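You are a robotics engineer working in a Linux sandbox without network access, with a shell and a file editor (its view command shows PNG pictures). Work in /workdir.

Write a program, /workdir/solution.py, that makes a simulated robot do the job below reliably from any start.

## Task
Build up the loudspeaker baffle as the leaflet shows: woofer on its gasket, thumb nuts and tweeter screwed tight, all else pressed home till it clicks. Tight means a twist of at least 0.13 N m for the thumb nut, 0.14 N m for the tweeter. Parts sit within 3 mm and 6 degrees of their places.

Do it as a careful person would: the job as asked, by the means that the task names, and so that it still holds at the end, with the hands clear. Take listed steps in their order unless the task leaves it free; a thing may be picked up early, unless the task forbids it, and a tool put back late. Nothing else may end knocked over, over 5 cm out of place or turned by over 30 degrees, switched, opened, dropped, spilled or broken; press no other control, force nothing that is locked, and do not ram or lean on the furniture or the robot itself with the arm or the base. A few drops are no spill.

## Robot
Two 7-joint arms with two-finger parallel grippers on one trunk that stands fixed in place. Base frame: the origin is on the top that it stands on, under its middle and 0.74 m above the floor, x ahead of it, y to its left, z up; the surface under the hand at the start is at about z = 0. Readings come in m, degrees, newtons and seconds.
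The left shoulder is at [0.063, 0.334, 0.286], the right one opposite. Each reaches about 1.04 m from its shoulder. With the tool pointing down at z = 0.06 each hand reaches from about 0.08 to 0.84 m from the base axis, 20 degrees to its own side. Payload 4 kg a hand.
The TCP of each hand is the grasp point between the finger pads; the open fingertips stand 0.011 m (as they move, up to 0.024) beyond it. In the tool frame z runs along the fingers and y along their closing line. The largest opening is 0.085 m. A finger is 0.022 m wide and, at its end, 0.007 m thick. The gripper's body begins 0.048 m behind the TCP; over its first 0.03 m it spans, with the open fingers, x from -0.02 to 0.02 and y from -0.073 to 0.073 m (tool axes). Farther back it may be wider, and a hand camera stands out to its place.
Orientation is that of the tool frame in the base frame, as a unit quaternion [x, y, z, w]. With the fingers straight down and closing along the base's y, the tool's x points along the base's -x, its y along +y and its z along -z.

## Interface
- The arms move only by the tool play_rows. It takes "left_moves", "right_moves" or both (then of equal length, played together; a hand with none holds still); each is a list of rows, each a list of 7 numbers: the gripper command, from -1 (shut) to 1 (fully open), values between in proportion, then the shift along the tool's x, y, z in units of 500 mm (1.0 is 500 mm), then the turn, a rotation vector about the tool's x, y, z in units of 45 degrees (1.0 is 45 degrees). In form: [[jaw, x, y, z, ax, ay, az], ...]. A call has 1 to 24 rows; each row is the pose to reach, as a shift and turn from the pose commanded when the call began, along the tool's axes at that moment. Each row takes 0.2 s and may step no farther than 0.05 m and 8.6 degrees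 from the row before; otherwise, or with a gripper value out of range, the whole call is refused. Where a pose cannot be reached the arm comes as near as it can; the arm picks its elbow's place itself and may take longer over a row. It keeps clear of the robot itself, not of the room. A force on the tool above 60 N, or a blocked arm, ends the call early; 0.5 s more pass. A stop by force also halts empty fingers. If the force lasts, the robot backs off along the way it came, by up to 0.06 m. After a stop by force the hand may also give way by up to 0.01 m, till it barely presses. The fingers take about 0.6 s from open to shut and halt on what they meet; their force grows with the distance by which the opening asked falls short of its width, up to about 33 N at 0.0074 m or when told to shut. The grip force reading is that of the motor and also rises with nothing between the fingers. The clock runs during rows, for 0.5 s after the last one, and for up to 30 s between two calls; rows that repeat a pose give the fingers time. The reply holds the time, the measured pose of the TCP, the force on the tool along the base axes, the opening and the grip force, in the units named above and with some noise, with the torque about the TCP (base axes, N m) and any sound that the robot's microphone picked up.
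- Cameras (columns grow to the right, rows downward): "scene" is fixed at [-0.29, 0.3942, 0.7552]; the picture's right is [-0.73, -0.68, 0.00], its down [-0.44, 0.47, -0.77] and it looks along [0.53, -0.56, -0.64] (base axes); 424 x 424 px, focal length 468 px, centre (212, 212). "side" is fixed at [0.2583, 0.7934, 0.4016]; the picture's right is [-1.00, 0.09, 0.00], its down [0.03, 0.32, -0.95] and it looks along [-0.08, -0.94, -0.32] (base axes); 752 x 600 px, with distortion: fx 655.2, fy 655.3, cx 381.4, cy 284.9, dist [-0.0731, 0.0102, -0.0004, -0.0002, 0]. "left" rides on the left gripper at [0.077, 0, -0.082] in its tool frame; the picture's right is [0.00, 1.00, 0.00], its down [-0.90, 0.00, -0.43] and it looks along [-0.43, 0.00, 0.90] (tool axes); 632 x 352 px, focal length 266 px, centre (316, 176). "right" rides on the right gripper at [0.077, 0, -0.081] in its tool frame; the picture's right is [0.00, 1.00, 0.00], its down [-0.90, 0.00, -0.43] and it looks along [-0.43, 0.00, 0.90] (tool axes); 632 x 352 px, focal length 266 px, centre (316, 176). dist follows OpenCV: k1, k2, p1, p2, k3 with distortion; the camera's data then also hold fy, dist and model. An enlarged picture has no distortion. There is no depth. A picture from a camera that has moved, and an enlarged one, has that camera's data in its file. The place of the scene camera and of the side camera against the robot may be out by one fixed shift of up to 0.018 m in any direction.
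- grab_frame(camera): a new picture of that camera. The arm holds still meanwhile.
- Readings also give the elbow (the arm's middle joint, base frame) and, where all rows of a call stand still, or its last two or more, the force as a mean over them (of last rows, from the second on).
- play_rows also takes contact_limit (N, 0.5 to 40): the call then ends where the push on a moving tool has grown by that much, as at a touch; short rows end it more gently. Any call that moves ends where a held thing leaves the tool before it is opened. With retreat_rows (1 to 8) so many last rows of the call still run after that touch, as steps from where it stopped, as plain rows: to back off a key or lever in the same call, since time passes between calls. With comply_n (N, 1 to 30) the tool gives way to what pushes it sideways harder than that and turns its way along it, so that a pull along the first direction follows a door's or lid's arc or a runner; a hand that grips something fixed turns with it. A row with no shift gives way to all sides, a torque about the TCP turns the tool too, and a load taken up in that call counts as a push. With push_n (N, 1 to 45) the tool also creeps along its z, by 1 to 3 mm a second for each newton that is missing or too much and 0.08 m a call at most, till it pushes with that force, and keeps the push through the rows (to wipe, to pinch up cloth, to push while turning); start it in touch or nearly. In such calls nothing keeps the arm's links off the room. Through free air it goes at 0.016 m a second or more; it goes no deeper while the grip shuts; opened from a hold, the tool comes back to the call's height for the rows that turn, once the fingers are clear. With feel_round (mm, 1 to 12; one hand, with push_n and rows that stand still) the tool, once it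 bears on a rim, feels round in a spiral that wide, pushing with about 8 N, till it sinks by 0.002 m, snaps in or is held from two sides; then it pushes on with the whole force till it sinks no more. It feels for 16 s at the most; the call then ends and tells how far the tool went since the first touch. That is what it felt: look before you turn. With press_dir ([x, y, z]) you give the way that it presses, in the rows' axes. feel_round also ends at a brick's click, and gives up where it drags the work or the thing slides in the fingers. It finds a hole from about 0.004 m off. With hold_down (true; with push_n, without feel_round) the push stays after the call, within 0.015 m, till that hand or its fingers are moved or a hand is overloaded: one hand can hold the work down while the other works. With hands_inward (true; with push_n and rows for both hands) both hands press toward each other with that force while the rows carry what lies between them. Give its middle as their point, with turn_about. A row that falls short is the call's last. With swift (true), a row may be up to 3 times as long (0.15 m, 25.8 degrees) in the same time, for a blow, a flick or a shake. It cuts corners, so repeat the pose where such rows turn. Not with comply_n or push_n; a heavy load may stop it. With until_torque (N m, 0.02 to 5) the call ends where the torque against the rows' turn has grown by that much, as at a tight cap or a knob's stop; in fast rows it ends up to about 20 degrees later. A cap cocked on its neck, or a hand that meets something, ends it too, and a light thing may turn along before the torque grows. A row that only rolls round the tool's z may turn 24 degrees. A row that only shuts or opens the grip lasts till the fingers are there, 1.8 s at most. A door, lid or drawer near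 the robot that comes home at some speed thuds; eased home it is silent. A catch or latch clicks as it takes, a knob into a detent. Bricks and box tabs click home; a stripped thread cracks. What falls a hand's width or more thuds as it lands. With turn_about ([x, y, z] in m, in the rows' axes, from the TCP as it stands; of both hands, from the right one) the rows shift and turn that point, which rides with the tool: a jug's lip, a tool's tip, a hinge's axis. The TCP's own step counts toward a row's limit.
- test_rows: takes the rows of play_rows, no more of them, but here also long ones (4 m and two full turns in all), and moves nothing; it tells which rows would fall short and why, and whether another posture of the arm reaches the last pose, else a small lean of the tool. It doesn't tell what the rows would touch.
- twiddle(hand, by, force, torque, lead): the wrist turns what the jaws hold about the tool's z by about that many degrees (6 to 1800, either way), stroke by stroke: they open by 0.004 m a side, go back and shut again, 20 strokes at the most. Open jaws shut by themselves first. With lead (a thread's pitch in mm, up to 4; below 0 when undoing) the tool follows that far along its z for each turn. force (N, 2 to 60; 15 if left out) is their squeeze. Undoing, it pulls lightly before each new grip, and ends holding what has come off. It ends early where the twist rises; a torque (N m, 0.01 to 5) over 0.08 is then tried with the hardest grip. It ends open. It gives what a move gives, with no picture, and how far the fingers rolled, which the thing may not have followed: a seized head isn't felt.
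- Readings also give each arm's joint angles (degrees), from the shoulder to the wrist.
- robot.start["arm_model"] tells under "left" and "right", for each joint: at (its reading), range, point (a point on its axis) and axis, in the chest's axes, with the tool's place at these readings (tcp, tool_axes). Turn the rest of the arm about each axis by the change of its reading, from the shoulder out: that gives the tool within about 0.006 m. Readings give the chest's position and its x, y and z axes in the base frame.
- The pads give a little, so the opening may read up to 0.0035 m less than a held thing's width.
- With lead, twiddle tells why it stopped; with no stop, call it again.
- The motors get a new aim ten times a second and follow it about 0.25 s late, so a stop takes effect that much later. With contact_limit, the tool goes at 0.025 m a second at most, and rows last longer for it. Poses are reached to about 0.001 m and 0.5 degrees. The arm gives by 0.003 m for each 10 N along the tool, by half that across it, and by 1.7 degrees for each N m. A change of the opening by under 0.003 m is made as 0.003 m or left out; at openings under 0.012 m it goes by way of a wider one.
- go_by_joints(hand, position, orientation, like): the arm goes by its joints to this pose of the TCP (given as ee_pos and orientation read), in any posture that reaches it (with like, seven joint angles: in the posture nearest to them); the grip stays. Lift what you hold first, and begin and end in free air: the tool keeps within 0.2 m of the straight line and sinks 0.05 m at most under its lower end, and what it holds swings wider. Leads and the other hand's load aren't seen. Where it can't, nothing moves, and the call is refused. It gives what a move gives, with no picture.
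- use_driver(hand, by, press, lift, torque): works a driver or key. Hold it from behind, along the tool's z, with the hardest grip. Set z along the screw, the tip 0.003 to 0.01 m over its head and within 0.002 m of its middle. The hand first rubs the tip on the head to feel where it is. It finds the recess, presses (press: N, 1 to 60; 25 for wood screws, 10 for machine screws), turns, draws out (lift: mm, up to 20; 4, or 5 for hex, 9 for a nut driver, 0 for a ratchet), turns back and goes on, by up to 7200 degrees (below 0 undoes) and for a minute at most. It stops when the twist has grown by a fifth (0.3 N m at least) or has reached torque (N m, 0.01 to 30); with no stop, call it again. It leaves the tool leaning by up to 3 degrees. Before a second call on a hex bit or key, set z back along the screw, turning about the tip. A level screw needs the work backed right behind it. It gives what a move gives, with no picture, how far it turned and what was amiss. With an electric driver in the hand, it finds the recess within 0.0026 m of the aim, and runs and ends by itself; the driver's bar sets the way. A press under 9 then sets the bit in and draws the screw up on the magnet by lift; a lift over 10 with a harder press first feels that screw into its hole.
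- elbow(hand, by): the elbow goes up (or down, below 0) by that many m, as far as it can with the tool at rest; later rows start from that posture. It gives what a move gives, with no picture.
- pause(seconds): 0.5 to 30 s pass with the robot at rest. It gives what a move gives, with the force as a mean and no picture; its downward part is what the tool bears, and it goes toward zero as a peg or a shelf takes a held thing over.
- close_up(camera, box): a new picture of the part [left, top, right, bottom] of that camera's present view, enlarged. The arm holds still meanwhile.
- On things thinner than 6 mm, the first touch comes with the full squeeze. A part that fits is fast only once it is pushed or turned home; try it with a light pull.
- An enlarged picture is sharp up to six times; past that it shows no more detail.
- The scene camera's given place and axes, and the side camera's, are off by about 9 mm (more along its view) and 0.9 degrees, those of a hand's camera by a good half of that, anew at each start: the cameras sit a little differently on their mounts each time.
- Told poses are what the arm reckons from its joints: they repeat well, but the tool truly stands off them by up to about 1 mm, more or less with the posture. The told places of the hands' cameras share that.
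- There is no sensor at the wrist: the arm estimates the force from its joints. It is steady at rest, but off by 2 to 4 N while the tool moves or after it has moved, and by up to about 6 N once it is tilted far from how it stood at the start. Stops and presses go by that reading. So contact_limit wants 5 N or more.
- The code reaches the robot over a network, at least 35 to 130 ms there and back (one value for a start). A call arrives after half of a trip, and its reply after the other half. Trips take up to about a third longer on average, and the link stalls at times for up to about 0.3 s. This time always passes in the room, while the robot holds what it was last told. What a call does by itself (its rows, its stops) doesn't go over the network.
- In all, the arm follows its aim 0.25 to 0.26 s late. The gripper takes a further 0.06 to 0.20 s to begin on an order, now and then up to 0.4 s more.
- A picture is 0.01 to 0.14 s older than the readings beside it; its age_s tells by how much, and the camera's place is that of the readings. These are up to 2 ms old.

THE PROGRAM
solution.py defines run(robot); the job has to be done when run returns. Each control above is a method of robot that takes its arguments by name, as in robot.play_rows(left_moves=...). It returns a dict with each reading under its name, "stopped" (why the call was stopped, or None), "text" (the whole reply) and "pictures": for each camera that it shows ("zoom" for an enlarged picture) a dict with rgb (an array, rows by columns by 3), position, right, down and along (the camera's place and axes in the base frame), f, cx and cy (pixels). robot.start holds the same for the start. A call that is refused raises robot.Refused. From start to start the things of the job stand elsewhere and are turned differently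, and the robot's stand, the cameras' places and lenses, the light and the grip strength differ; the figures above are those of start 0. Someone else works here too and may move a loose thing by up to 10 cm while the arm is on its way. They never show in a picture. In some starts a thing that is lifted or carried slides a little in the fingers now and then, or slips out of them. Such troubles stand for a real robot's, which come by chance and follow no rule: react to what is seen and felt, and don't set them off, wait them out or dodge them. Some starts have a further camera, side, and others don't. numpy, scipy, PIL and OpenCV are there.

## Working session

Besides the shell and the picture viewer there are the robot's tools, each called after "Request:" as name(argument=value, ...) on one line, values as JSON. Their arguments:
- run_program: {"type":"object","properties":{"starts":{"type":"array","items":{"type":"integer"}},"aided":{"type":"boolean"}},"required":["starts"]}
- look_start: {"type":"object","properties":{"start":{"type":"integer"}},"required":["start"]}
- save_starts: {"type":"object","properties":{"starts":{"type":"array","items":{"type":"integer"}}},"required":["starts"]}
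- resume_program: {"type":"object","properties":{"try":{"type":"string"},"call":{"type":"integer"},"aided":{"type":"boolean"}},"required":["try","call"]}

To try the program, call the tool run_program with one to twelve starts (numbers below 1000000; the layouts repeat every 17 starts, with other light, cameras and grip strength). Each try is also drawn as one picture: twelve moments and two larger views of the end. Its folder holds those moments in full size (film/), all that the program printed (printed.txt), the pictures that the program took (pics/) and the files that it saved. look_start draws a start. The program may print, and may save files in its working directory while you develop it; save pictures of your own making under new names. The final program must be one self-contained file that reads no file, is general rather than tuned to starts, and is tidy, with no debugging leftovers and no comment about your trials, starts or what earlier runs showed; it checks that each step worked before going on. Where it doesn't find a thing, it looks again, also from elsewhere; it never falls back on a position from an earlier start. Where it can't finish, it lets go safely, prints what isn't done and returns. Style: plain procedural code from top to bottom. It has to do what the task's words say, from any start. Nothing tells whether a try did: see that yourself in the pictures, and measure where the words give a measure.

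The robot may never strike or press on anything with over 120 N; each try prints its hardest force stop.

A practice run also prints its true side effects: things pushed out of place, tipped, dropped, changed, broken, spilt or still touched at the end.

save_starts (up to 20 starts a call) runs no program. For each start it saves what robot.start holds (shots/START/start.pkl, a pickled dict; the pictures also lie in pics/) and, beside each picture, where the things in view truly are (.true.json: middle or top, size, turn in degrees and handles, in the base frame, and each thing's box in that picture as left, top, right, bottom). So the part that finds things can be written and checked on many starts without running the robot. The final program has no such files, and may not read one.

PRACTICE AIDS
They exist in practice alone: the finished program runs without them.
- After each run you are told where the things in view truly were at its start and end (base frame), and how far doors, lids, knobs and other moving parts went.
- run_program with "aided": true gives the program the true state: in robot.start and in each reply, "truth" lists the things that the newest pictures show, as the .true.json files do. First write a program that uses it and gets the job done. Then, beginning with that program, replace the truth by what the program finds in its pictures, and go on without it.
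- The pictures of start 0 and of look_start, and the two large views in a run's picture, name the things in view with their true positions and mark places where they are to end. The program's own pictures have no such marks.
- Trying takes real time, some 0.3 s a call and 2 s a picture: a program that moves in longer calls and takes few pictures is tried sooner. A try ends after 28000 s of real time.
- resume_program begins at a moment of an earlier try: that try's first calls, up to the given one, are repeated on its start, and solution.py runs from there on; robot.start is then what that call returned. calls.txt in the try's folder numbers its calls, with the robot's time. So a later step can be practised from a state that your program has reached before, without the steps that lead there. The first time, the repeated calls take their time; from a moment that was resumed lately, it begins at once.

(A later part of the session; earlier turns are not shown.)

Request:
run_program(starts=[52,53,54,55,56,57,58,59,60,61,62,63])

```text
start 52: the program ran to its end; ended at 1834 s after 735 calls; force stops 0; side effects: none; picture: runs/028_start52/film.png
truly, at the start (base frame, m): loudspeaker baffle middle [0.372, -0.09, 0.018], turned -90.0 degrees; woofer gasket middle [0.297, 0.165, 0.01], turned 90.0 degrees; woofer middle [0.465, 0.18, 0.026], turned -95.0 degrees; thumb nut middle [0.245, -0.142, 0.007], turned 168.0 degrees; thumb nut middle [0.22, 0.045, 0.007], turned 111.0 degrees; thumb nut middle [0.247, -0.067, 0.007], turned 124.0 degrees; thumb nut middle [0.171, 0.009, 0.007], turned -95.0 degrees; tweeter middle [0.491, -0.366, 0.018], turned -179.0 degrees; port tube middle [0.64, -0.37, 0.017], turned -13.0 degrees; port tube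 middle [0.506, -0.198, 0.04], turned -76.0 degrees; crossover board middle [0.307, -0.3, 0.013], turned -93.0 degrees; large coil middle [0.503, -0.042, 0.01], turned -158.0 degrees; small coil middle [0.179, -0.439, 0.01], turned 71.0 degrees; bass capacitor middle [0.454, -0.298, 0.007], turned 136.0 degrees; treble capacitor middle [0.149, -0.09, 0.005], turned 84.0 degrees; ceramic resistor middle [0.153, -0.273, 0.005], turned 20.0 degrees
truly, at the end (base frame, m): loudspeaker baffle middle [0.371, -0.091, 0.018], turned -92.0 degrees; woofer gasket middle [0.378, -0.011, 0.019], turned 74.0 degrees; woofer middle [0.374, -0.01, 0.047], turned -92.0 degrees; thumb nut middle [0.424, 0.035, 0.031], turned 167.0 degrees; thumb nut middle [0.42, -0.06, 0.031], turned 58.0 degrees; thumb nut middle [0.329, 0.038, 0.031], turned 104.0 degrees; thumb nut middle [0.325, -0.056, 0.031], turned -115.0 degrees; tweeter middle [0.37, -0.121, 0.024], turned -134.0 degrees; port tube middle [0.306, -0.118, 0.046], turned 159.0 degrees; port tube middle [0.434, -0.123, 0.046], turned -63.0 degrees; crossover board middle [0.367, -0.209, 0.031], turned -92.0 degrees; large coil middle [0.317, -0.204, 0.04], turned -176.0 degrees; small coil middle [0.419, -0.208, 0.04], turned 129.0 degrees; bass capacitor middle [0.35, -0.208, 0.039], turned 88.0 degrees; treble capacitor middle [0.369, -0.209, 0.036], turned 88.0 degrees; ceramic resistor middle [0.388, -0.21, 0.034], turned 88.0 degrees
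fitted: gasket
fitted: woofer
fitted: nut
fitted: nut
fitted: nut
fitted: nut
fitted: tweeter
fitted: board
fitted: treble capacitor
fitted: resistor
fitted: bass capacitor
fitted: large coil
fitted: small coil
fitted: tube
fitted: tube

start 53: the program ran to its end; ended at 551 s after 283 calls; force stops 0; side effects: none; picture: runs/028_start53/film.png
truly, at the start (base frame, m): loudspeaker baffle middle [0.372, -0.29, 0.018], turned -90.0 degrees; woofer gasket middle [0.297, -0.035, 0.01], turned 90.0 degrees; woofer middle [0.462, -0.02, 0.026], turned -90.0 degrees; thumb nut middle [0.107, -0.211, 0.007], turned -10.0 degrees; thumb nut middle [0.246, -0.429, 0.007], turned 97.0 degrees; thumb nut middle [0.177, -0.341, 0.007], turned 135.0 degrees; thumb nut middle [0.216, -0.178, 0.007], turned -1.0 degrees; tweeter middle [0.482, -0.588, 0.018], turned -90.0 degrees; port tube middle [0.496, -0.48, 0.017], turned -97.0 degrees; port tube middle [0.577, -0.569, 0.017], turned -40.0 degrees; crossover board middle [0.321, -0.516, 0.013], turned -88.0 degrees; large coil middle [0.084, -0.558, 0.01], turned 140.0 degrees; small coil middle [0.195, -0.403, 0.01], turned -1.0 degrees; bass capacitor middle [0.108, -0.46, 0.007], turned -40.0 degrees; treble capacitor middle [0.181, -0.472, 0.005], turned -23.0 degrees; ceramic resistor middle [0.425, -0.621, 0.005], turned -101.0 degrees
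truly, at the end (base frame, m): loudspeaker baffle middle [0.373, -0.29, 0.018], turned -91.0 degrees; woofer gasket middle [0.375, -0.21, 0.02], turned 89.0 degrees; woofer middle [0.373, -0.21, 0.047], turned -91.0 degrees; thumb nut middle [0.107, -0.211, 0.007], turned -10.0 degrees; thumb nut middle [0.246, -0.429, 0.007], turned 97.0 degrees; thumb nut middle [0.177, -0.341, 0.007], turned 135.0 degrees; thumb nut middle [0.327, -0.162, 0.031], turned -35.0 degrees; tweeter middle [0.482, -0.588, 0.018], turned -90.0 degrees; port tube middle [0.496, -0.48, 0.017], turned -97.0 degrees; port tube middle [0.577, -0.569, 0.017], turned -40.0 degrees; crossover board middle [0.321, -0.516, 0.013], turned -88.0 degrees; large coil middle [0.084, -0.558, 0.01], turned 140.0 degrees; small coil middle [0.195, -0.403, 0.01], turned -1.0 degrees; bass capacitor middle [0.108, -0.46, 0.007], turned -40.0 degrees; treble capacitor middle [0.181, -0.472, 0.005], turned -23.0 degrees; ceramic resistor middle [0.425, -0.621, 0.005], turned -101.0 degrees
fitted: gasket
fitted: woofer
not done: nut, nut, nut, nut, tweeter, board, treble capacitor, resistor, bass capacitor, large coil, small coil, tube, tube - the fingers did not get the part

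start 54: the program ran to its end; ended at 1879 s after 775 calls; force stops 0; side effects: none; picture: runs/028_start54/film.png
truly, at the start (base frame, m): loudspeaker baffle middle [0.322, -0.04, 0.018], turned -90.0 degrees; woofer gasket middle [0.219, 0.213, 0.01], turned 103.0 degrees; woofer middle [0.413, 0.207, 0.026], turned -93.0 degrees; thumb nut middle [0.452, 0.082, 0.007], turned -70.0 degrees; thumb nut middle [0.177, -0.076, 0.007], turned -52.0 degrees; thumb nut middle [0.096, -0.018, 0.007], turned -19.0 degrees; thumb nut middle [0.148, 0.036, 0.007], turned -158.0 degrees; tweeter middle [0.544, -0.317, 0.018], turned 80.0 degrees; port tube middle [0.452, -0.22, 0.017], turned 155.0 degrees; port tube middle [0.411, -0.276, 0.017], turned 171.0 degrees; crossover board middle [0.242, -0.255, 0.013], turned 89.0 degrees; large coil middle [0.419, -0.36, 0.01], turned -159.0 degrees; small coil middle [0.112, -0.126, 0.01], turned -105.0 degrees; bass capacitor middle [0.449, -0.067, 0.007], turned -171.0 degrees; treble capacitor middle [0.455, -0.137, 0.005], turned -62.0 degrees; ceramic resistor middle [0.101, -0.224, 0.005], turned -78.0 degrees
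truly, at the end (base frame, m): loudspeaker baffle middle [0.326, -0.039, 0.018], turned -90.0 degrees; woofer gasket middle [0.326, 0.041, 0.019], turned 89.0 degrees; woofer middle [0.325, 0.041, 0.047], turned -90.0 degrees; thumb nut middle [0.278, 0.088, 0.031], turned -118.0 degrees; thumb nut middle [0.372, 0.088, 0.031], turned -47.0 degrees; thumb nut middle [0.278, -0.007, 0.031], turned -11.0 degrees; thumb nut middle [0.373, -0.006, 0.031], turned 155.0 degrees; tweeter middle [0.326, -0.069, 0.024], turned 127.0 degrees; port tube middle [0.262, -0.07, 0.046], turned -179.0 degrees; port tube middle [0.39, -0.069, 0.046], turned 59.0 degrees; crossover board middle [0.327, -0.157, 0.031], turned -90.0 degrees; large coil middle [0.277, -0.155, 0.04], turned -114.0 degrees; small coil middle [0.379, -0.154, 0.04], turned -75.0 degrees; bass capacitor middle [0.31, -0.157, 0.039], turned 90.0 degrees; treble capacitor middle [0.329, -0.158, 0.036], turned 90.0 degrees; ceramic resistor middle [0.348, -0.157, 0.034], turned 90.0 degrees
fitted: gasket
fitted: woofer
fitted: nut
fitted: nut
fitted: nut
fitted: nut
fitted: tweeter
fitted: board
fitted: treble capacitor
fitted: resistor
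fitted: bass capacitor
fitted: large coil
fitted: small coil
fitted: tube
fitted: tube

start 55: the program ran to its end; ended at 1926 s after 782 calls; force stops 0; side effects: none; picture: runs/028_start55/film.png
truly, at the start (base frame, m): loudspeaker baffle middle [0.431, -0.303, 0.018], turned -92.0 degrees; woofer gasket middle [0.241, -0.034, 0.01], turned 101.0 degrees; woofer middle [0.469, -0.007, 0.026], turned -88.0 degrees; thumb nut middle [0.137, -0.288, 0.007], turned -11.0 degrees; thumb nut middle [0.308, -0.292, 0.007], turned 52.0 degrees; thumb nut middle [0.296, -0.207, 0.007], turned 66.0 degrees; thumb nut middle [0.24, -0.269, 0.007], turned -95.0 degrees; tweeter middle [0.474, -0.524, 0.018], turned -127.0 degrees; port tube middle [0.606, -0.57, 0.017], turned 142.0 degrees; port tube middle [0.236, -0.372, 0.017], turned -31.0 degrees; crossover board middle [0.31, -0.508, 0.013], turned -90.0 degrees; large coil middle [0.131, -0.435, 0.01], turned 161.0 degrees; small coil middle [0.192, -0.476, 0.01], turned 156.0 degrees; bass capacitor middle [0.482, -0.631, 0.007], turned 90.0 degrees; treble capacitor middle [0.114, -0.526, 0.005], turned -6.0 degrees; ceramic resistor middle [0.318, -0.654, 0.005], turned -14.0 degrees
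truly, at the end (base frame, m): loudspeaker baffle middle [0.406, -0.305, 0.018], turned -93.0 degrees; woofer gasket middle [0.412, -0.227, 0.019], turned 52.0 degrees; woofer middle [0.411, -0.225, 0.047], turned -94.0 degrees; thumb nut middle [0.361, -0.27, 0.031], turned -22.0 degrees; thumb nut middle [0.461, -0.181, 0.031], turned 39.0 degrees; thumb nut middle [0.456, -0.276, 0.031], turned 63.0 degrees; thumb nut middle [0.367, -0.175, 0.031], turned -114.0 degrees; tweeter middle [0.405, -0.335, 0.024], turned -101.0 degrees; port tube middle [0.341, -0.331, 0.046], turned 109.0 degrees; port tube middle [0.469, -0.339, 0.046], turned -178.0 degrees; crossover board middle [0.399, -0.423, 0.031], turned -93.0 degrees; large coil middle [0.349, -0.417, 0.04], turned -157.0 degrees; small coil middle [0.451, -0.423, 0.04], turned -162.0 degrees; bass capacitor middle [0.382, -0.422, 0.039], turned -93.0 degrees; treble capacitor middle [0.401, -0.423, 0.036], turned -93.0 degrees; ceramic resistor middle [0.42, -0.424, 0.034], turned -93.0 degrees
fitted: gasket
fitted: woofer
fitted: nut
fitted: nut
fitted: nut
fitted: nut
fitted: tweeter
fitted: board
fitted: treble capacitor
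fitted: resistor
fitted: bass capacitor
fitted: large coil
fitted: small coil
fitted: tube
fitted: tube

start 56: the program ran to its end; ended at 1815 s after 707 calls; force stops 0; side effects: none; picture: runs/028_start56/film.png
truly, at the start (base frame, m): loudspeaker baffle middle [0.372, -0.29, 0.018], turned -90.0 degrees; woofer gasket middle [0.189, -0.053, 0.01], turned 101.0 degrees; woofer middle [0.465, -0.024, 0.026], turned -89.0 degrees; thumb nut middle [0.51, -0.215, 0.007], turned 179.0 degrees; thumb nut middle [0.234, -0.253, 0.007], turned -96.0 degrees; thumb nut middle [0.202, -0.36, 0.007], turned 63.0 degrees; thumb nut middle [0.231, -0.415, 0.007], turned -161.0 degrees; tweeter middle [0.46, -0.613, 0.018], turned 116.0 degrees; port tube middle [0.103, -0.474, 0.017], turned -16.0 degrees; port tube middle [0.506, -0.341, 0.016], turned -44.0 degrees; crossover board middle [0.342, -0.501, 0.013], turned -86.0 degrees; large coil middle [0.148, -0.388, 0.01], turned -54.0 degrees; small coil middle [0.179, -0.235, 0.01], turned 79.0 degrees; bass capacitor middle [0.602, -0.58, 0.007], turned 91.0 degrees; treble capacitor middle [0.476, -0.515, 0.005], turned -61.0 degrees; ceramic resistor middle [0.371, -0.632, 0.005], turned -18.0 degrees
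truly, at the end (base frame, m): loudspeaker baffle middle [0.373, -0.289, 0.018], turned -90.0 degrees; woofer gasket middle [0.375, -0.208, 0.019], turned 56.0 degrees; woofer middle [0.374, -0.208, 0.047], turned -91.0 degrees; thumb nut middle [0.327, -0.161, 0.031], turned 172.0 degrees; thumb nut middle [0.421, -0.257, 0.031], turned -101.0 degrees; thumb nut middle [0.421, -0.162, 0.031], turned 61.0 degrees; thumb nut middle [0.326, -0.256, 0.031], turned 162.0 degrees; tweeter middle [0.373, -0.319, 0.024], turned 148.0 degrees; port tube middle [0.437, -0.319, 0.046], turned -120.0 degrees; port tube middle [0.309, -0.319, 0.046], turned 172.0 degrees; crossover board middle [0.372, -0.407, 0.031], turned -90.0 degrees; large coil middle [0.322, -0.404, 0.04], turned -40.0 degrees; small coil middle [0.424, -0.404, 0.04], turned 94.0 degrees; bass capacitor middle [0.355, -0.407, 0.039], turned -90.0 degrees; treble capacitor middle [0.374, -0.407, 0.036], turned -90.0 degrees; ceramic resistor middle [0.393, -0.407, 0.034], turned -90.0 degrees
fitted: gasket
fitted: woofer
fitted: nut
fitted: nut
fitted: nut
fitted: nut
fitted: tweeter
fitted: board
fitted: treble capacitor
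fitted: resistor
fitted: bass capacitor
fitted: large coil
fitted: small coil
fitted: tube
fitted: tube

start 57: the program ran to its end; ended at 1992 s after 817 calls; force stops 0; side effects: none; picture: runs/028_start57/film.png
truly, at the start (base frame, m): loudspeaker baffle middle [0.372, -0.09, 0.018], turned -90.0 degrees; woofer gasket middle [0.297, 0.165, 0.01], turned 90.0 degrees; woofer middle [0.466, 0.179, 0.026], turned -90.0 degrees; thumb nut middle [0.148, 0.112, 0.007], turned -86.0 degrees; thumb nut middle [0.151, -0.177, 0.007], turned -51.0 degrees; thumb nut middle [0.501, 0.05, 0.007], turned 137.0 degrees; thumb nut middle [0.231, -0.24, 0.007], turned -10.0 degrees; tweeter middle [0.656, -0.371, 0.018], turned -162.0 degrees; port tube middle [0.518, -0.352, 0.04], turned -85.0 degrees; port tube middle [0.438, -0.308, 0.017], turned -91.0 degrees; crossover board middle [0.275, -0.307, 0.013], turned -83.0 degrees; large coil middle [0.155, -0.401, 0.01], turned -76.0 degrees; small coil middle [0.501, -0.178, 0.01], turned -97.0 degrees; bass capacitor middle [0.485, -0.418, 0.007], turned 111.0 degrees; treble capacitor middle [0.22, -0.056, 0.005], turned 11.0 degrees; ceramic resistor middle [0.325, -0.454, 0.005], turned 77.0 degrees
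truly, at the end (base frame, m): loudspeaker baffle middle [0.37, -0.092, 0.018], turned -92.0 degrees; woofer gasket middle [0.374, -0.012, 0.019], turned 73.0 degrees; woofer middle [0.373, -0.011, 0.047], turned -92.0 degrees; thumb nut middle [0.422, 0.034, 0.031], turned -142.0 degrees; thumb nut middle [0.419, -0.061, 0.031], turned -93.0 degrees; thumb nut middle [0.327, 0.037, 0.031], turned 99.0 degrees; thumb nut middle [0.324, -0.057, 0.031], turned -17.0 degrees; tweeter middle [0.369, -0.122, 0.024], turned -133.0 degrees; port tube middle [0.433, -0.124, 0.046], turned -51.0 degrees; port tube middle [0.305, -0.119, 0.046], turned 131.0 degrees; crossover board middle [0.366, -0.21, 0.031], turned -92.0 degrees; large coil middle [0.316, -0.205, 0.04], turned -93.0 degrees; small coil middle [0.418, -0.208, 0.04], turned -84.0 degrees; bass capacitor middle [0.349, -0.209, 0.039], turned 88.0 degrees; treble capacitor middle [0.368, -0.21, 0.036], turned 88.0 degrees; ceramic resistor middle [0.387, -0.211, 0.034], turned 88.0 degrees
fitted: gasket
fitted: woofer
fitted: nut
fitted: nut
fitted: nut
fitted: nut
fitted: tweeter
fitted: board
fitted: treble capacitor
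fitted: resistor
fitted: bass capacitor
fitted: large coil
fitted: small coil
fitted: tube
fitted: tube

start 58: the program ran to its end; ended at 1819 s after 715 calls; force stops 0; side effects: none; picture: runs/028_start58/film.png
truly, at the start (base frame, m): loudspeaker baffle middle [0.372, -0.09, 0.018], turned -90.0 degrees; woofer gasket middle [0.29, 0.165, 0.01], turned 91.0 degrees; woofer middle [0.462, 0.184, 0.026], turned -86.0 degrees; thumb nut middle [0.233, 0.021, 0.007], turned -132.0 degrees; thumb nut middle [0.136, -0.142, 0.007], turned 33.0 degrees; thumb nut middle [0.125, -0.055, 0.007], turned 57.0 degrees; thumb nut middle [0.212, -0.433, 0.007], turned -11.0 degrees; tweeter middle [0.579, -0.373, 0.018], turned -123.0 degrees; port tube middle [0.467, -0.308, 0.017], turned 122.0 degrees; port tube middle [0.206, -0.094, 0.017], turned 104.0 degrees; crossover board middle [0.322, -0.299, 0.013], turned -90.0 degrees; large coil middle [0.118, 0.021, 0.01], turned 178.0 degrees; small coil middle [0.118, -0.256, 0.01], turned -154.0 degrees; bass capacitor middle [0.509, -0.197, 0.007], turned 89.0 degrees; treble capacitor middle [0.337, -0.46, 0.005], turned 35.0 degrees; ceramic resistor middle [0.199, -0.229, 0.005], turned -57.0 degrees
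truly, at the end (base frame, m): loudspeaker baffle middle [0.372, -0.092, 0.018], turned -90.0 degrees; woofer gasket middle [0.374, -0.01, 0.019], turned 77.0 degrees; woofer middle [0.372, -0.011, 0.047], turned -90.0 degrees; thumb nut middle [0.324, 0.035, 0.031], turned -134.0 degrees; thumb nut middle [0.42, -0.059, 0.031], turned 43.0 degrees; thumb nut middle [0.419, 0.036, 0.031], turned 79.0 degrees; thumb nut middle [0.325, -0.059, 0.031], turned -49.0 degrees; tweeter middle [0.372, -0.122, 0.024], turned -77.0 degrees; port tube middle [0.308, -0.122, 0.046], turned -166.0 degrees; port tube middle [0.436, -0.122, 0.046], turned -89.0 degrees; crossover board middle [0.373, -0.21, 0.031], turned -90.0 degrees; large coil middle [0.323, -0.207, 0.04], turned 178.0 degrees; small coil middle [0.425, -0.207, 0.04], turned -63.0 degrees; bass capacitor middle [0.356, -0.21, 0.039], turned 90.0 degrees; treble capacitor middle [0.375, -0.21, 0.036], turned -90.0 degrees; ceramic resistor middle [0.394, -0.21, 0.034], turned 90.0 degrees
fitted: gasket
fitted: woofer
fitted: nut
fitted: nut
fitted: nut
fitted: nut
fitted: tweeter
fitted: board
fitted: treble capacitor
fitted: resistor
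fitted: bass capacitor
fitted: large coil
fitted: small coil
fitted: tube
fitted: tube

start 59: the program ran to its end; ended at 1842 s after 741 calls; force stops 0; side effects: none; picture: runs/028_start59/film.png
truly, at the start (base frame, m): loudspeaker baffle middle [0.372, -0.19, 0.018], turned -90.0 degrees; woofer gasket middle [0.297, 0.065, 0.01], turned 90.0 degrees; woofer middle [0.464, 0.074, 0.026], turned -93.0 degrees; thumb nut middle [0.122, -0.273, 0.007], turned 12.0 degrees; thumb nut middle [0.497, -0.082, 0.007], turned -118.0 degrees; thumb nut middle [0.141, -0.089, 0.007], turned -163.0 degrees; thumb nut middle [0.226, -0.059, 0.007], turned -19.0 degrees; tweeter middle [0.468, -0.466, 0.018], turned -81.0 degrees; port tube middle [0.494, -0.368, 0.017], turned -97.0 degrees; port tube middle [0.582, -0.487, 0.017], turned 159.0 degrees; crossover board middle [0.288, -0.416, 0.013], turned -90.0 degrees; large coil middle [0.222, -0.273, 0.01], turned 120.0 degrees; small coil middle [0.121, -0.206, 0.01], turned -5.0 degrees; bass capacitor middle [0.239, -0.345, 0.007], turned 121.0 degrees; treble capacitor middle [0.098, -0.441, 0.005], turned 105.0 degrees; ceramic resistor middle [0.505, -0.278, 0.005], turned -73.0 degrees
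truly, at the end (base frame, m): loudspeaker baffle middle [0.369, -0.193, 0.018], turned -91.0 degrees; woofer gasket middle [0.372, -0.114, 0.019], turned 90.0 degrees; woofer middle [0.37, -0.113, 0.047], turned -91.0 degrees; thumb nut middle [0.322, -0.16, 0.031], turned 1.0 degrees; thumb nut middle [0.324, -0.065, 0.031], turned -139.0 degrees; thumb nut middle [0.418, -0.067, 0.031], turned -158.0 degrees; thumb nut middle [0.417, -0.161, 0.031], turned -22.0 degrees; tweeter middle [0.369, -0.223, 0.024], turned -36.0 degrees; port tube middle [0.433, -0.224, 0.046], turned 134.0 degrees; port tube middle [0.305, -0.223, 0.046], turned 28.0 degrees; crossover board middle [0.368, -0.311, 0.031], turned -91.0 degrees; large coil middle [0.318, -0.308, 0.04], turned 134.0 degrees; small coil middle [0.42, -0.309, 0.04], turned 23.0 degrees; bass capacitor middle [0.351, -0.311, 0.039], turned 89.0 degrees; treble capacitor middle [0.37, -0.311, 0.036], turned -91.0 degrees; ceramic resistor middle [0.389, -0.311, 0.034], turned -91.0 degrees
fitted: gasket
fitted: woofer
fitted: nut
fitted: nut
fitted: nut
fitted: nut
fitted: tweeter
fitted: board
fitted: treble capacitor
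fitted: resistor
fitted: bass capacitor
fitted: large coil
fitted: small coil
fitted: tube
fitted: tube

start 60: the program ran to its end; ended at 3061 s after 1081 calls; force stops 0; side effects: none; picture: runs/028_start60/film.png
truly, at the start (base frame, m): loudspeaker baffle middle [0.377, -0.094, 0.018], turned -90.0 degrees; woofer gasket middle [0.297, 0.165, 0.01], turned 90.0 degrees; woofer middle [0.469, 0.148, 0.026], turned -90.0 degrees; thumb nut middle [0.152, -0.008, 0.007], turned -56.0 degrees; thumb nut middle [0.249, -0.002, 0.007], turned -133.0 degrees; thumb nut middle [0.172, 0.045, 0.007], turned 144.0 degrees; thumb nut middle [0.51, -0.004, 0.007], turned 15.0 degrees; tweeter middle [0.482, -0.388, 0.018], turned -90.0 degrees; port tube middle [0.596, -0.36, 0.017], turned 62.0 degrees; port tube middle [0.179, -0.082, 0.017], turned 149.0 degrees; crossover board middle [0.43, -0.316, 0.013], turned -91.0 degrees; large coil middle [0.089, -0.207, 0.01], turned 85.0 degrees; small coil middle [0.214, -0.243, 0.01], turned -175.0 degrees; bass capacitor middle [0.168, -0.161, 0.007], turned 24.0 degrees; treble capacitor middle [0.394, -0.443, 0.005], turned -55.0 degrees; ceramic resistor middle [0.469, -0.435, 0.005], turned 19.0 degrees
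truly, at the end (base frame, m): loudspeaker baffle middle [0.377, -0.094, 0.018], turned -91.0 degrees; woofer gasket middle [0.379, -0.013, 0.019], turned 75.0 degrees; woofer middle [0.379, -0.013, 0.047], turned -91.0 degrees; thumb nut middle [0.33, -0.06, 0.031], turned -22.0 degrees; thumb nut middle [0.332, 0.035, 0.031], turned -141.0 degrees; thumb nut middle [0.427, 0.033, 0.031], turned 87.0 degrees; thumb nut middle [0.425, -0.062, 0.031], turned -6.0 degrees; tweeter middle [0.376, -0.124, 0.024], turned -45.0 degrees; port tube middle [0.687, -0.361, 0.016], turned 86.0 degrees; port tube middle [0.44, -0.125, 0.046], turned 51.0 degrees; crossover board middle [0.375, -0.212, 0.031], turned -91.0 degrees; large coil middle [0.325, -0.208, 0.04], turned 69.0 degrees; small coil middle [0.427, -0.209, 0.04], turned -161.0 degrees; bass capacitor middle [0.358, -0.212, 0.039], turned 89.0 degrees; treble capacitor middle [0.377, -0.212, 0.036], turned 89.0 degrees; ceramic resistor middle [0.396, -0.212, 0.034], turned 89.0 degrees
fitted: gasket
fitted: woofer
fitted: nut
fitted: nut
fitted: nut
fitted: nut
fitted: tweeter
fitted: board
fitted: treble capacitor
fitted: resistor
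fitted: bass capacitor
fitted: large coil
fitted: small coil
fitted: tube
not done: tube - the search takes too long

start 61: the program ran to its end; ended at 1761 s after 696 calls; force stops 0; side effects: none; picture: runs/028_start61/film.png
truly, at the start (base frame, m): loudspeaker baffle middle [0.372, -0.09, 0.018], turned -90.0 degrees; woofer gasket middle [0.297, 0.165, 0.01], turned 90.0 degrees; woofer middle [0.457, 0.165, 0.026], turned -90.0 degrees; thumb nut middle [0.126, 0.109, 0.007], turned -126.0 degrees; thumb nut middle [0.13, -0.191, 0.007], turned -82.0 degrees; thumb nut middle [0.179, 0.016, 0.007], turned -177.0 degrees; thumb nut middle [0.49, -0.165, 0.007], turned -10.0 degrees; tweeter middle [0.471, -0.418, 0.018], turned -100.0 degrees; port tube middle [0.559, -0.352, 0.017], turned 146.0 degrees; port tube middle [0.468, -0.311, 0.017], turned 135.0 degrees; crossover board middle [0.319, -0.318, 0.013], turned -89.0 degrees; large coil middle [0.203, -0.039, 0.01], turned -123.0 degrees; small coil middle [0.112, -0.099, 0.01], turned -62.0 degrees; bass capacitor middle [0.201, -0.211, 0.007], turned 18.0 degrees; treble capacitor middle [0.492, -0.238, 0.005], turned 96.0 degrees; ceramic resistor middle [0.643, -0.39, 0.005], turned -65.0 degrees
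truly, at the end (base frame, m): loudspeaker baffle middle [0.371, -0.093, 0.018], turned -92.0 degrees; woofer gasket middle [0.375, -0.011, 0.019], turned 74.0 degrees; woofer middle [0.373, -0.012, 0.047], turned -92.0 degrees; thumb nut middle [0.419, -0.062, 0.031], turned 164.0 degrees; thumb nut middle [0.422, 0.033, 0.031], turned -66.0 degrees; thumb nut middle [0.328, 0.036, 0.031], turned 145.0 degrees; thumb nut middle [0.324, -0.059, 0.031], turned -18.0 degrees; tweeter middle [0.37, -0.123, 0.024], turned -55.0 degrees; port tube middle [0.434, -0.125, 0.046], turned -91.0 degrees; port tube middle [0.306, -0.121, 0.046], turned -165.0 degrees; crossover board middle [0.367, -0.211, 0.031], turned -92.0 degrees; large coil middle [0.317, -0.206, 0.04], turned -124.0 degrees; small coil middle [0.419, -0.209, 0.04], turned -34.0 degrees; bass capacitor middle [0.35, -0.21, 0.039], turned -92.0 degrees; treble capacitor middle [0.369, -0.211, 0.036], turned 88.0 degrees; ceramic resistor middle [0.388, -0.212, 0.034], turned 88.0 degrees
fitted: gasket
fitted: woofer
fitted: nut
fitted: nut
fitted: nut
fitted: nut
fitted: tweeter
fitted: board
fitted: treble capacitor
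fitted: resistor
fitted: bass capacitor
fitted: large coil
fitted: small coil
fitted: tube
fitted: tube

start 62: the program ran to its end; ended at 1796 s after 750 calls; force stops 0; side effects: none; picture: runs/028_start62/film.png
truly, at the start (base frame, m): loudspeaker baffle middle [0.372, -0.09, 0.018], turned -90.0 degrees; woofer gasket middle [0.201, 0.165, 0.01], turned 94.0 degrees; woofer middle [0.466, 0.174, 0.026], turned -91.0 degrees; thumb nut middle [0.25, -0.047, 0.007], turned -129.0 degrees; thumb nut middle [0.213, -0.11, 0.007], turned -78.0 degrees; thumb nut middle [0.159, -0.114, 0.007], turned 87.0 degrees; thumb nut middle [0.495, 0.059, 0.007], turned -6.0 degrees; tweeter middle [0.568, -0.403, 0.018], turned 156.0 degrees; port tube middle [0.509, -0.292, 0.017], turned -90.0 degrees; port tube middle [0.448, -0.287, 0.04], turned -78.0 degrees; crossover board middle [0.227, -0.239, 0.013], turned -176.0 degrees; large coil middle [0.107, -0.066, 0.01], turned 59.0 degrees; small coil middle [0.13, -0.276, 0.01], turned -86.0 degrees; bass capacitor middle [0.165, -0.389, 0.007], turned 39.0 degrees; treble capacitor middle [0.457, -0.406, 0.005], turned -72.0 degrees; ceramic resistor middle [0.342, -0.294, 0.005], turned 158.0 degrees
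truly, at the end (base frame, m): loudspeaker baffle middle [0.367, -0.086, 0.018], turned -91.0 degrees; woofer gasket middle [0.368, -0.006, 0.019], turned 63.0 degrees; woofer middle [0.367, -0.006, 0.047], turned -91.0 degrees; thumb nut middle [0.319, -0.053, 0.031], turned -154.0 degrees; thumb nut middle [0.415, 0.041, 0.031], turned -77.0 degrees; thumb nut middle [0.32, 0.042, 0.031], turned 83.0 degrees; thumb nut middle [0.414, -0.054, 0.031], turned -43.0 degrees; tweeter middle [0.366, -0.116, 0.024], turned -159.0 degrees; port tube middle [0.302, -0.116, 0.046], turned 135.0 degrees; port tube middle [0.43, -0.117, 0.046], turned -48.0 degrees; crossover board middle [0.365, -0.204, 0.031], turned -91.0 degrees; large coil middle [0.315, -0.201, 0.04], turned 74.0 degrees; small coil middle [0.417, -0.202, 0.04], turned 33.0 degrees; bass capacitor middle [0.348, -0.204, 0.039], turned 89.0 degrees; treble capacitor middle [0.367, -0.204, 0.036], turned 89.0 degrees; ceramic resistor middle [0.386, -0.205, 0.034], turned 89.0 degrees
fitted: gasket
fitted: woofer
fitted: nut
fitted: nut
fitted: nut
fitted: nut
fitted: tweeter
fitted: board
fitted: treble capacitor
fitted: resistor
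fitted: bass capacitor
fitted: large coil
fitted: small coil
fitted: tube
fitted: tube

start 63: the program ran to its end; ended at 1819 s after 718 calls; force stops 0; side effects: none; picture: runs/028_start63/film.png
truly, at the start (base frame, m): loudspeaker baffle middle [0.372, -0.09, 0.018], turned -90.0 degrees; woofer gasket middle [0.297, 0.165, 0.01], turned 90.0 degrees; woofer middle [0.464, 0.178, 0.026], turned -93.0 degrees; thumb nut middle [0.209, -0.154, 0.007], turned 84.0 degrees; thumb nut middle [0.175, 0.075, 0.007], turned 125.0 degrees; thumb nut middle [0.52, 0.056, 0.007], turned -134.0 degrees; thumb nut middle [0.225, -0.008, 0.007], turned 148.0 degrees; tweeter middle [0.44, -0.313, 0.018], turned 45.0 degrees; port tube middle [0.616, -0.448, 0.017], turned -115.0 degrees; port tube middle [0.495, -0.168, 0.017], turned 82.0 degrees; crossover board middle [0.304, -0.303, 0.013], turned -92.0 degrees; large coil middle [0.155, -0.147, 0.01], turned 59.0 degrees; small coil middle [0.24, -0.068, 0.01], turned -48.0 degrees; bass capacitor middle [0.588, -0.367, 0.007], turned -66.0 degrees; treble capacitor middle [0.494, -0.381, 0.005], turned 5.0 degrees; ceramic resistor middle [0.44, -0.443, 0.005], turned 36.0 degrees
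truly, at the end (base frame, m): loudspeaker baffle middle [0.37, -0.091, 0.018], turned -91.0 degrees; woofer gasket middle [0.373, -0.011, 0.019], turned 74.0 degrees; woofer middle [0.371, -0.01, 0.047], turned -91.0 degrees; thumb nut middle [0.418, -0.059, 0.031], turned 87.0 degrees; thumb nut middle [0.419, 0.036, 0.031], turned 65.0 degrees; thumb nut middle [0.323, -0.057, 0.031], turned -148.0 degrees; thumb nut middle [0.324, 0.037, 0.031], turned 135.0 degrees; tweeter middle [0.37, -0.121, 0.024], turned 75.0 degrees; port tube middle [0.306, -0.12, 0.046], turned 157.0 degrees; port tube middle [0.434, -0.122, 0.046], turned -152.0 degrees; crossover board middle [0.368, -0.209, 0.031], turned -91.0 degrees; large coil middle [0.319, -0.205, 0.04], turned 73.0 degrees; small coil middle [0.421, -0.206, 0.04], turned -33.0 degrees; bass capacitor middle [0.351, -0.208, 0.039], turned -91.0 degrees; treble capacitor middle [0.37, -0.209, 0.036], turned 89.0 degrees; ceramic resistor middle [0.389, -0.209, 0.034], turned 89.0 degrees
fitted: gasket
fitted: woofer
fitted: nut
fitted: nut
fitted: nut
fitted: nut
fitted: tweeter
fitted: board
fitted: treble capacitor
fitted: resistor
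fitted: bass capacitor
fitted: large coil
fitted: small coil
fitted: tube
fitted: tube
```

```bash
cd /workdir; ls runs/028_start53 runs/028_start53/film; ls runs/028_start53/pics | tail -30; tail -150 runs/028_start53/calls.txt | cut -c1-220
```

```text
runs/028_start53:
calls.txt
film
film.png
pics
printed.txt
solution.py

runs/028_start53/film:
00_0s.png
01_22s.png
02_49s.png
03_70s.png
04_88s.png
05_108s.png
06_135s.png
07_160s.png
08_242s.png
09_403s.png
10_474s.png
11_551s.png
184_zoom.json
184_zoom.png
200_right.json
200_right.png
201_zoom.json
201_zoom.png
217_right.json
217_right.png
218_zoom.json
218_zoom.png
234_right.json
234_right.png
235_zoom.json
235_zoom.png
251_right.json
251_right.png
252_zoom.json
252_zoom.png
270_right.json
270_right.png
272_zoom.json
272_zoom.png
287_right.json
287_right.png
288_zoom.json
288_zoom.png
304_right.json
304_right.png
305_zoom.json
305_zoom.png
134 173.2 s close_up
135 174.8 s play_rows
136 176.0 s play_rows
137 177.1 s play_rows
138 179.1 s play_rows
139 242.0 s twiddle
140 313.3 s twiddle
141 381.1 s twiddle
142 382.3 s play_rows
143 383.4 s play_rows
144 386.1 s play_rows
145 388.6 s elbow
146 389.4 s play_rows
147 390.3 s play_rows
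148 390.4 s test_rows
149 395.0 s play_rows
150 396.5 s play_rows
151 399.4 s go_by_joints
152 399.5 s test_rows
153 399.6 s test_rows
154 402.6 s play_rows
155 402.6 s grab_frame
156 402.7 s close_up
157 404.4 s play_rows
158 405.5 s play_rows
159 406.7 s play_rows
160 408.7 s play_rows
161 411.3 s twiddle
162 412.5 s play_rows
163 413.6 s play_rows
164 414.6 s play_rows
165 415.3 s play_rows
166 416.2 s play_rows
167 416.3 s test_rows
168 419.3 s play_rows
169 419.4 s test_rows
170 419.4 s test_rows
171 422.4 s play_rows
172 422.4 s grab_frame
173 422.6 s close_up
174 424.2 s play_rows
175 425.4 s play_rows
176 427.4 s play_rows
177 429.7 s twiddle
178 430.8 s play_rows
179 432.0 s play_rows
180 432.9 s play_rows
181 433.7 s play_rows
182 434.6 s play_rows
183 434.7 s test_rows
184 437.8 s play_rows
185 437.9 s test_rows
186 438.0 s test_rows
187 441.0 s play_rows
188 441.0 s grab_frame
189 441.1 s close_up
190 442.6 s play_rows
191 443.8 s play_rows
192 445.7 s play_rows
193 448.1 s twiddle
194 449.2 s play_rows
195 450.4 s play_rows
196 451.3 s play_rows
197 452.1 s play_rows
198 453.0 s play_rows
199 453.1 s test_rows
200 456.0 s play_rows
201 456.1 s test_rows
202 456.2 s test_rows
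203 459.1 s play_rows
204 459.2 s grab_frame
205 459.3 s close_up
206 460.8 s play_rows
207 461.9 s play_rows
208 463.9 s play_rows
209 466.6 s twiddle
210 467.5 s play_rows
211 468.6 s play_rows
212 469.6 s play_rows
213 470.3 s play_rows
214 471.3 s play_rows
215 471.4 s test_rows
216 474.3 s play_rows
217 474.4 s test_rows
218 474.5 s test_rows
219 477.4 s play_rows
220 477.5 s grab_frame
221 477.6 s close_up
222 479.3 s play_rows
223 480.4 s play_rows
224 481.6 s play_rows
225 482.7 s play_rows
226 483.9 s play_rows
227 485.9 s play_rows
228 488.2 s twiddle
229 489.3 s play_rows
230 490.5 s play_rows
231 491.4 s play_rows
232 492.2 s play_rows
233 493.1 s play_rows
234 493.2 s test_rows
235 496.1 s play_rows
236 496.2 s test_rows
237 496.3 s test_rows
238 499.2 s play_rows
239 499.3 s grab_frame
240 499.4 s close_up
241 501.1 s play_rows
242 502.2 s play_rows
243 504.2 s play_rows
244 506.2 s twiddle
245 507.4 s play_rows
246 508.5 s play_rows
247 509.4 s play_rows
248 510.2 s play_rows
249 511.1 s play_rows
250 511.2 s test_rows
251 514.2 s play_rows
252 514.3 s test_rows
253 514.4 s test_rows
254 517.3 s play_rows
255 517.3 s grab_frame
256 517.5 s close_up
257 519.1 s play_rows
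258 520.3 s play_rows
259 522.3 s play_rows
260 524.6 s twiddle
261 525.8 s play_rows
262 526.9 s play_rows
263 527.9 s play_rows
264 528.6 s play_rows
265 529.5 s play_rows
266 529.6 s test_rows
267 532.6 s play_rows
268 532.6 s test_rows
269 532.7 s test_rows
270 535.7 s play_rows
271 535.7 s grab_frame
272 535.9 s close_up
273 537.3 s play_rows
274 538.5 s play_rows
275 540.5 s play_rows
276 542.8 s twiddle
277 544.0 s play_rows
278 545.1 s play_rows
279 546.1 s play_rows
280 546.8 s play_rows
281 547.8 s play_rows
282 547.8 s test_rows
283 550.8 s play_rows
```

View /workdir/runs/028_start53/film.png

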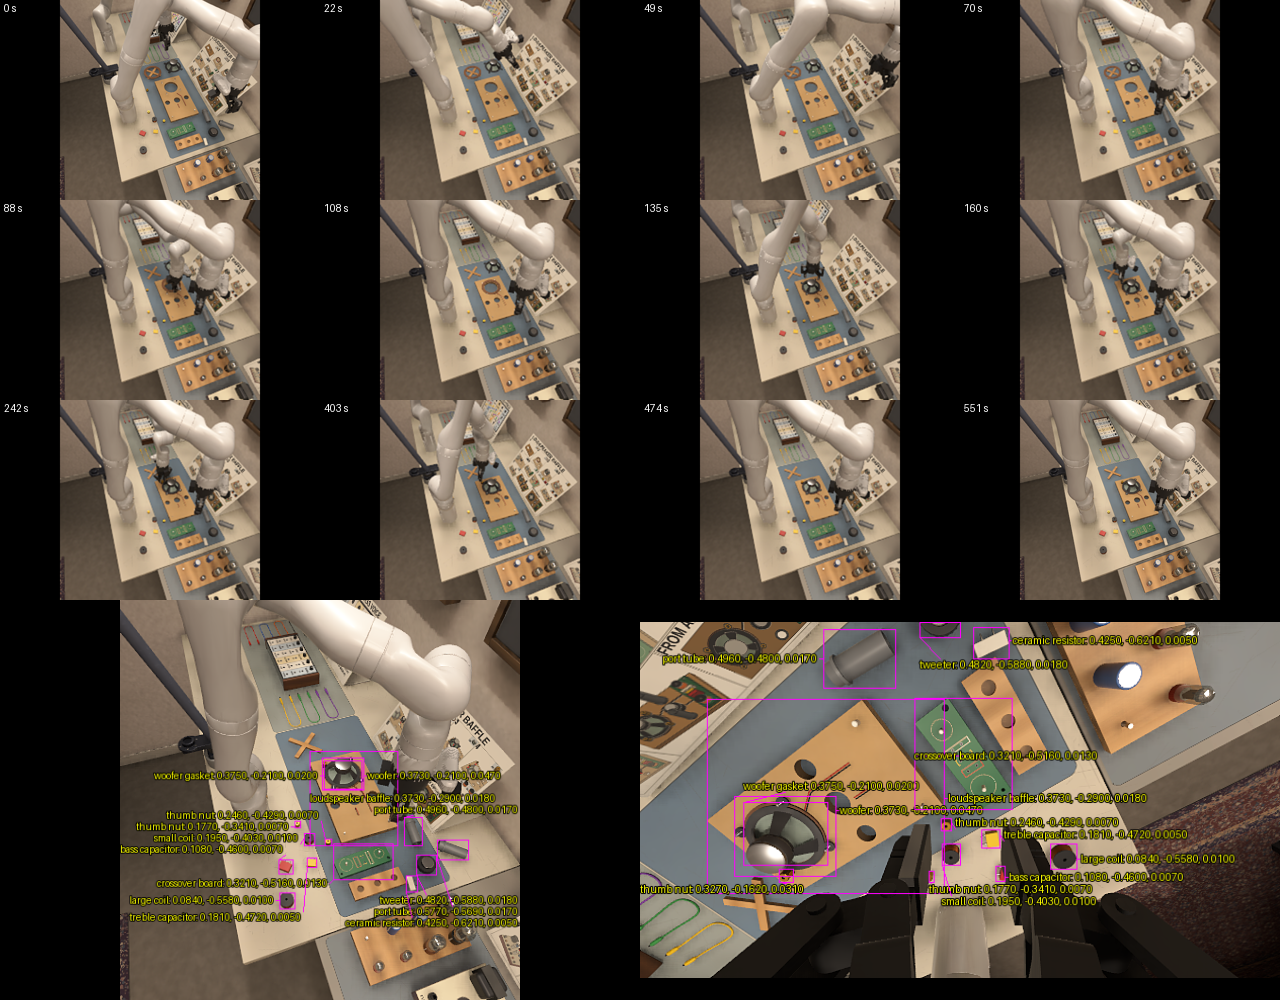

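```bash
cd /workdir; ls runs/028_start53/pics | head -70 | grep png | tr '\n' ' '; echo; sed -n 112,146p runs/028_start53/calls.txt | tr '\n' ';'; echo; ls runs/028_start60/pics | grep png | tail -130 | tr '\n' ' '; echo; sed -n 640,800p runs/028_start60/calls.txt | grep -v -E "test_rows" | awk '{printf "%s:%s:%s ", $1,$2,substr($4,1,5)}'; ls -l --time-style=full-iso runs/028_start*/printed.txt
```

```text
000_left.png 000_right.png 000_scene.png 000_side.png 003_right.png 004_zoom.png 007_left.png 008_zoom.png 012_right.png 017_zoom.png 022_zoom.png 023_zoom.png 024_zoom.png 026_zoom.png 027_zoom.png 028_zoom.png 029_zoom.png 030_zoom.png 031_zoom.png 032_zoom.png 033_zoom.png 034_zoom.png 035_zoom.png 040_zoom.png 041_zoom.png 042_zoom.png 043_zoom.png 044_zoom.png 046_zoom.png 047_zoom.png 048_zoom.png 049_zoom.png 050_zoom.png 055_zoom.png 056_zoom.png 
112 150.6 s play_rows;113 150.7 s close_up;114 151.9 s play_rows;115 153.0 s play_rows;116 155.0 s play_rows;117 156.2 s play_rows;118 157.5 s play_rows;119 157.6 s test_rows;120 160.1 s play_rows;121 161.2 s play_rows;122 161.3 s close_up;123 162.6 s play_rows;124 163.8 s play_rows;125 166.2 s play_rows;126 167.9 s play_rows;127 169.3 s play_rows;128 170.7 s play_rows;129 171.8 s play_rows;130 171.9 s test_rows;131 171.9 s test_rows;132 173.1 s play_rows;133 173.1 s grab_frame;134 173.2 s close_up;135 174.8 s play_rows;136 176.0 s play_rows;137 177.1 s play_rows;138 179.1 s play_rows;139 242.0 s twiddle;140 313.3 s twiddle;141 381.1 s twiddle;142 382.3 s play_rows;143 383.4 s play_rows;144 386.1 s play_rows;145 388.6 s elbow;146 389.4 s play_rows;
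1042_zoom.png 1046_zoom.png 1050_zoom.png 1056_zoom.png 1060_zoom.png 1065_zoom.png 1071_zoom.png 1075_zoom.png 1081_zoom.png 1085_zoom.png 108_zoom.png 1092_zoom.png 1096_zoom.png 1102_zoom.png 1106_zoom.png 1112_zoom.png 1117_zoom.png 1121_zoom.png 1125_zoom.png 1129_zoom.png 1133_zoom.png 1137_zoom.png 119_right.png 120_zoom.png 128_zoom.png 138_zoom.png 149_left.png 150_zoom.png 181_zoom.png 193_zoom.png 204_right.png 205_zoom.png 230_zoom.png 240_zoom.png 249_right.png 250_zoom.png 279_zoom.png 289_zoom.png 300_left.png 301_zoom.png 331_zoom.png 343_zoom.png 351_right.png 352_zoom.png 373_zoom.png 384_zoom.png 392_right.png 393_zoom.png 405_zoom.png 413_zoom.png 426_zoom.png 439_zoom.png 440_zoom.png 459_left.png 460_zoom.png 478_right.png 479_zoom.png 487_zoom.png 492_zoom.png 499_zoom.png 507_zoom.png 518_zoom.png 526_zoom.png 536_zoom.png 549_zoom.png 550_zoom.png 561_zoom.png 562_zoom.png 569_zoom.png 570_zoom.png 585_left.png 586_zoom.png 601_zoom.png 609_zoom.png 623_zoom.png 638_zoom.png 639_zoom.png 646_zoom.png 647_zoom.png 657_zoom.png 658_zoom.png 666_zoom.png 667_zoom.png 676_zoom.png 677_zoom.png 690_zoom.png 705_zoom.png 720_zoom.png 721_zoom.png 723_zoom.png 724_zoom.png 732_zoom.png 733_zoom.png 744_zoom.png 745_zoom.png 753_zoom.png 754_zoom.png 762_zoom.png 763_zoom.png 781_left.png 782_zoom.png 793_zoom.png 806_zoom.png 807_zoom.png 822_left.png 823_zoom.png 837_zoom.png 846_zoom.png 857_left.png 858_zoom.png 870_zoom.png 879_zoom.png 889_left.png 890_zoom.png 904_zoom.png 912_zoom.png 922_zoom.png 936_zoom.png 937_zoom.png 947_left.png 948_zoom.png 963_zoom.png 969_zoom.png 973_zoom.png 977_zoom.png 982_zoom.png 986_zoom.png 990_zoom.png 994_zoom.png 999_zoom.png 
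640:1725.7:play_ 641:1725.8:close 642:1726.8:play_ 643:1728.6:play_ 644:1731.8:play_ 645:1733.2:play_ 646:1734.7:play_ 647:1735.9:play_ 649:1741.2:play_ 650:1745.7:play_ 651:1746.5:play_ 654:1753.0:play_ 655:1756.4:play_ 656:1756.5:close 657:1757.7:play_ 658:1758.9:play_ 659:1760.1:play_ 660:1761.3:play_ 661:1763.3:play_ 662:1764.5:play_ 663:1766.0:play_ 665:1770.8:play_ 666:1774.1:play_ 669:1778.5:play_ 670:1779.8:play_ 671:1779.8:close 672:1780.2:close 673:1782.0:play_ 674:1782.1:close 675:1782.4:close 676:1784.0:play_ 677:1786.8:play_ 678:1788.5:play_ 679:1790.3:play_ 680:1791.8:play_ 681:1793.0:play_ 682:1794.2:play_ 683:1794.3:close 684:1794.5:close 685:1796.2:play_ 686:1797.3:play_ 687:1798.5:play_ 688:1799.7:play_ 689:1802.3:play_ 690:1804.1:play_ 691:1805.9:play_ 692:1807.3:play_ 693:1808.5:play_ 694:1808.6:close 695:1808.9:close 696:1810.6:play_ 697:1813.5:play_ 698:1815.2:play_ 699:1817.0:play_ 700:1818.4:play_ 701:1819.6:play_ 702:1820.8:play_ 703:1820.9:close 704:1821.2:close 705:1822.8:play_ 706:1825.8:play_ 707:1827.5:play_ 708:1829.3:play_ 709:1830.7:play_ 710:1831.9:play_ 711:1833.1:play_ 712:1833.2:close 713:1833.5:close 714:1835.1:play_ 715:1836.3:play_ 716:1837.5:play_ 717:1838.7:play_ 718:1841.4:play_ 719:1843.2:play_ 720:1845.0:play_ 721:1846.8:play_ 722:1848.2:play_ 723:1849.6:play_ 724:1850.8:play_ 725:1852.0:play_ 727:1855.4:play_ 730:1857.6:play_ 731:1857.7:grab_ 732:1857.8:close 733:1859.2:play_ 734:1860.8:play_ 735:1862.3:play_ 736:1866.3:play_ 737:1868.0:play_ 738:1869.4:play_ 739:1870.6:play_ 742:1875.5:play_ 743:1875.6:close 744:1876.8:play_ 745:1878.0:play_ 746:1880.1:play_ 747:1881.5:play_ 748:1882.9:play_ 750:1887.8:play_ 751:1889.8:play_ 754:1893.9:play_ 755:1895.1:play_ 756:1895.2:close 757:1895.5:close 758:1896.9:play_ 759:1899.3:play_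 760:1901.1:play_ 761:1902.8:play_ 762:1904.6:play_ 763:1906.2:play_ 764:1907.8:play_ 765:1909.0:play_ 767:1911.8:play_ 770:1916.2:play_ 771:1916.3:grab_ 772:1916.5:close 773:1917.7:play_ 774:1919.1:play_ 775:1920.6:play_ 776:1924.4:play_ 777:1926.2:play_ 778:1927.6:play_ 779:1928.8:play_ 780:1930.0:play_ 781:1931.2:play_ 782:1932.4:play_ 785:1938.6:play_ 786:1938.7:close 787:1940.0:play_ 788:1941.2:play_ 789:1943.2:play_ 790:1944.9:play_ 791:1946.4:play_ 793:1949.7:play_ 794:1950.9:play_ 795:1951.0:close 796:1952.7:play_ 797:1953.9:play_ 798:1955.1:play_ 799:1956.2:play_ 800:1960.6:play_ -rw-r--r-- 1 agent agent 237 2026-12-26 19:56:49.944938177 +0000 runs/028_start52/printed.txt
-rw-r--r-- 1 agent agent 190 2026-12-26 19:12:29.468840939 +0000 runs/028_start53/printed.txt
-rw-r--r-- 1 agent agent 237 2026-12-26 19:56:07.832936638 +0000 runs/028_start54/printed.txt
-rw-r--r-- 1 agent agent 237 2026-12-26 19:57:52.624940468 +0000 runs/028_start55/printed.txt
-rw-r--r-- 1 agent agent 237 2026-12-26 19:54:26.016932917 +0000 runs/028_start56/printed.txt
-rw-r--r-- 1 agent agent 237 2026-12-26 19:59:42.584944487 +0000 runs/028_start57/printed.txt
-rw-r--r-- 1 agent agent 237 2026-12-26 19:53:17.900930427 +0000 runs/028_start58/printed.txt
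-rw-r--r-- 1 agent agent 237 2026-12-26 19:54:40.720933454 +0000 runs/028_start59/printed.txt
-rw-r--r-- 1 agent agent 267 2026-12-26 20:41:46.289036727 +0000 runs/028_start60/printed.txt
-rw-r--r-- 1 agent agent 237 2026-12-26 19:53:11.312930187 +0000 runs/028_start61/printed.txt
-rw-r--r-- 1 agent agent 237 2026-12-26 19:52:57.280929674 +0000 runs/028_start62/printed.txt
-rw-r--r-- 1 agent agent 237 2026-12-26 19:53:08.108930069 +0000 runs/028_start63/printed.txt
```

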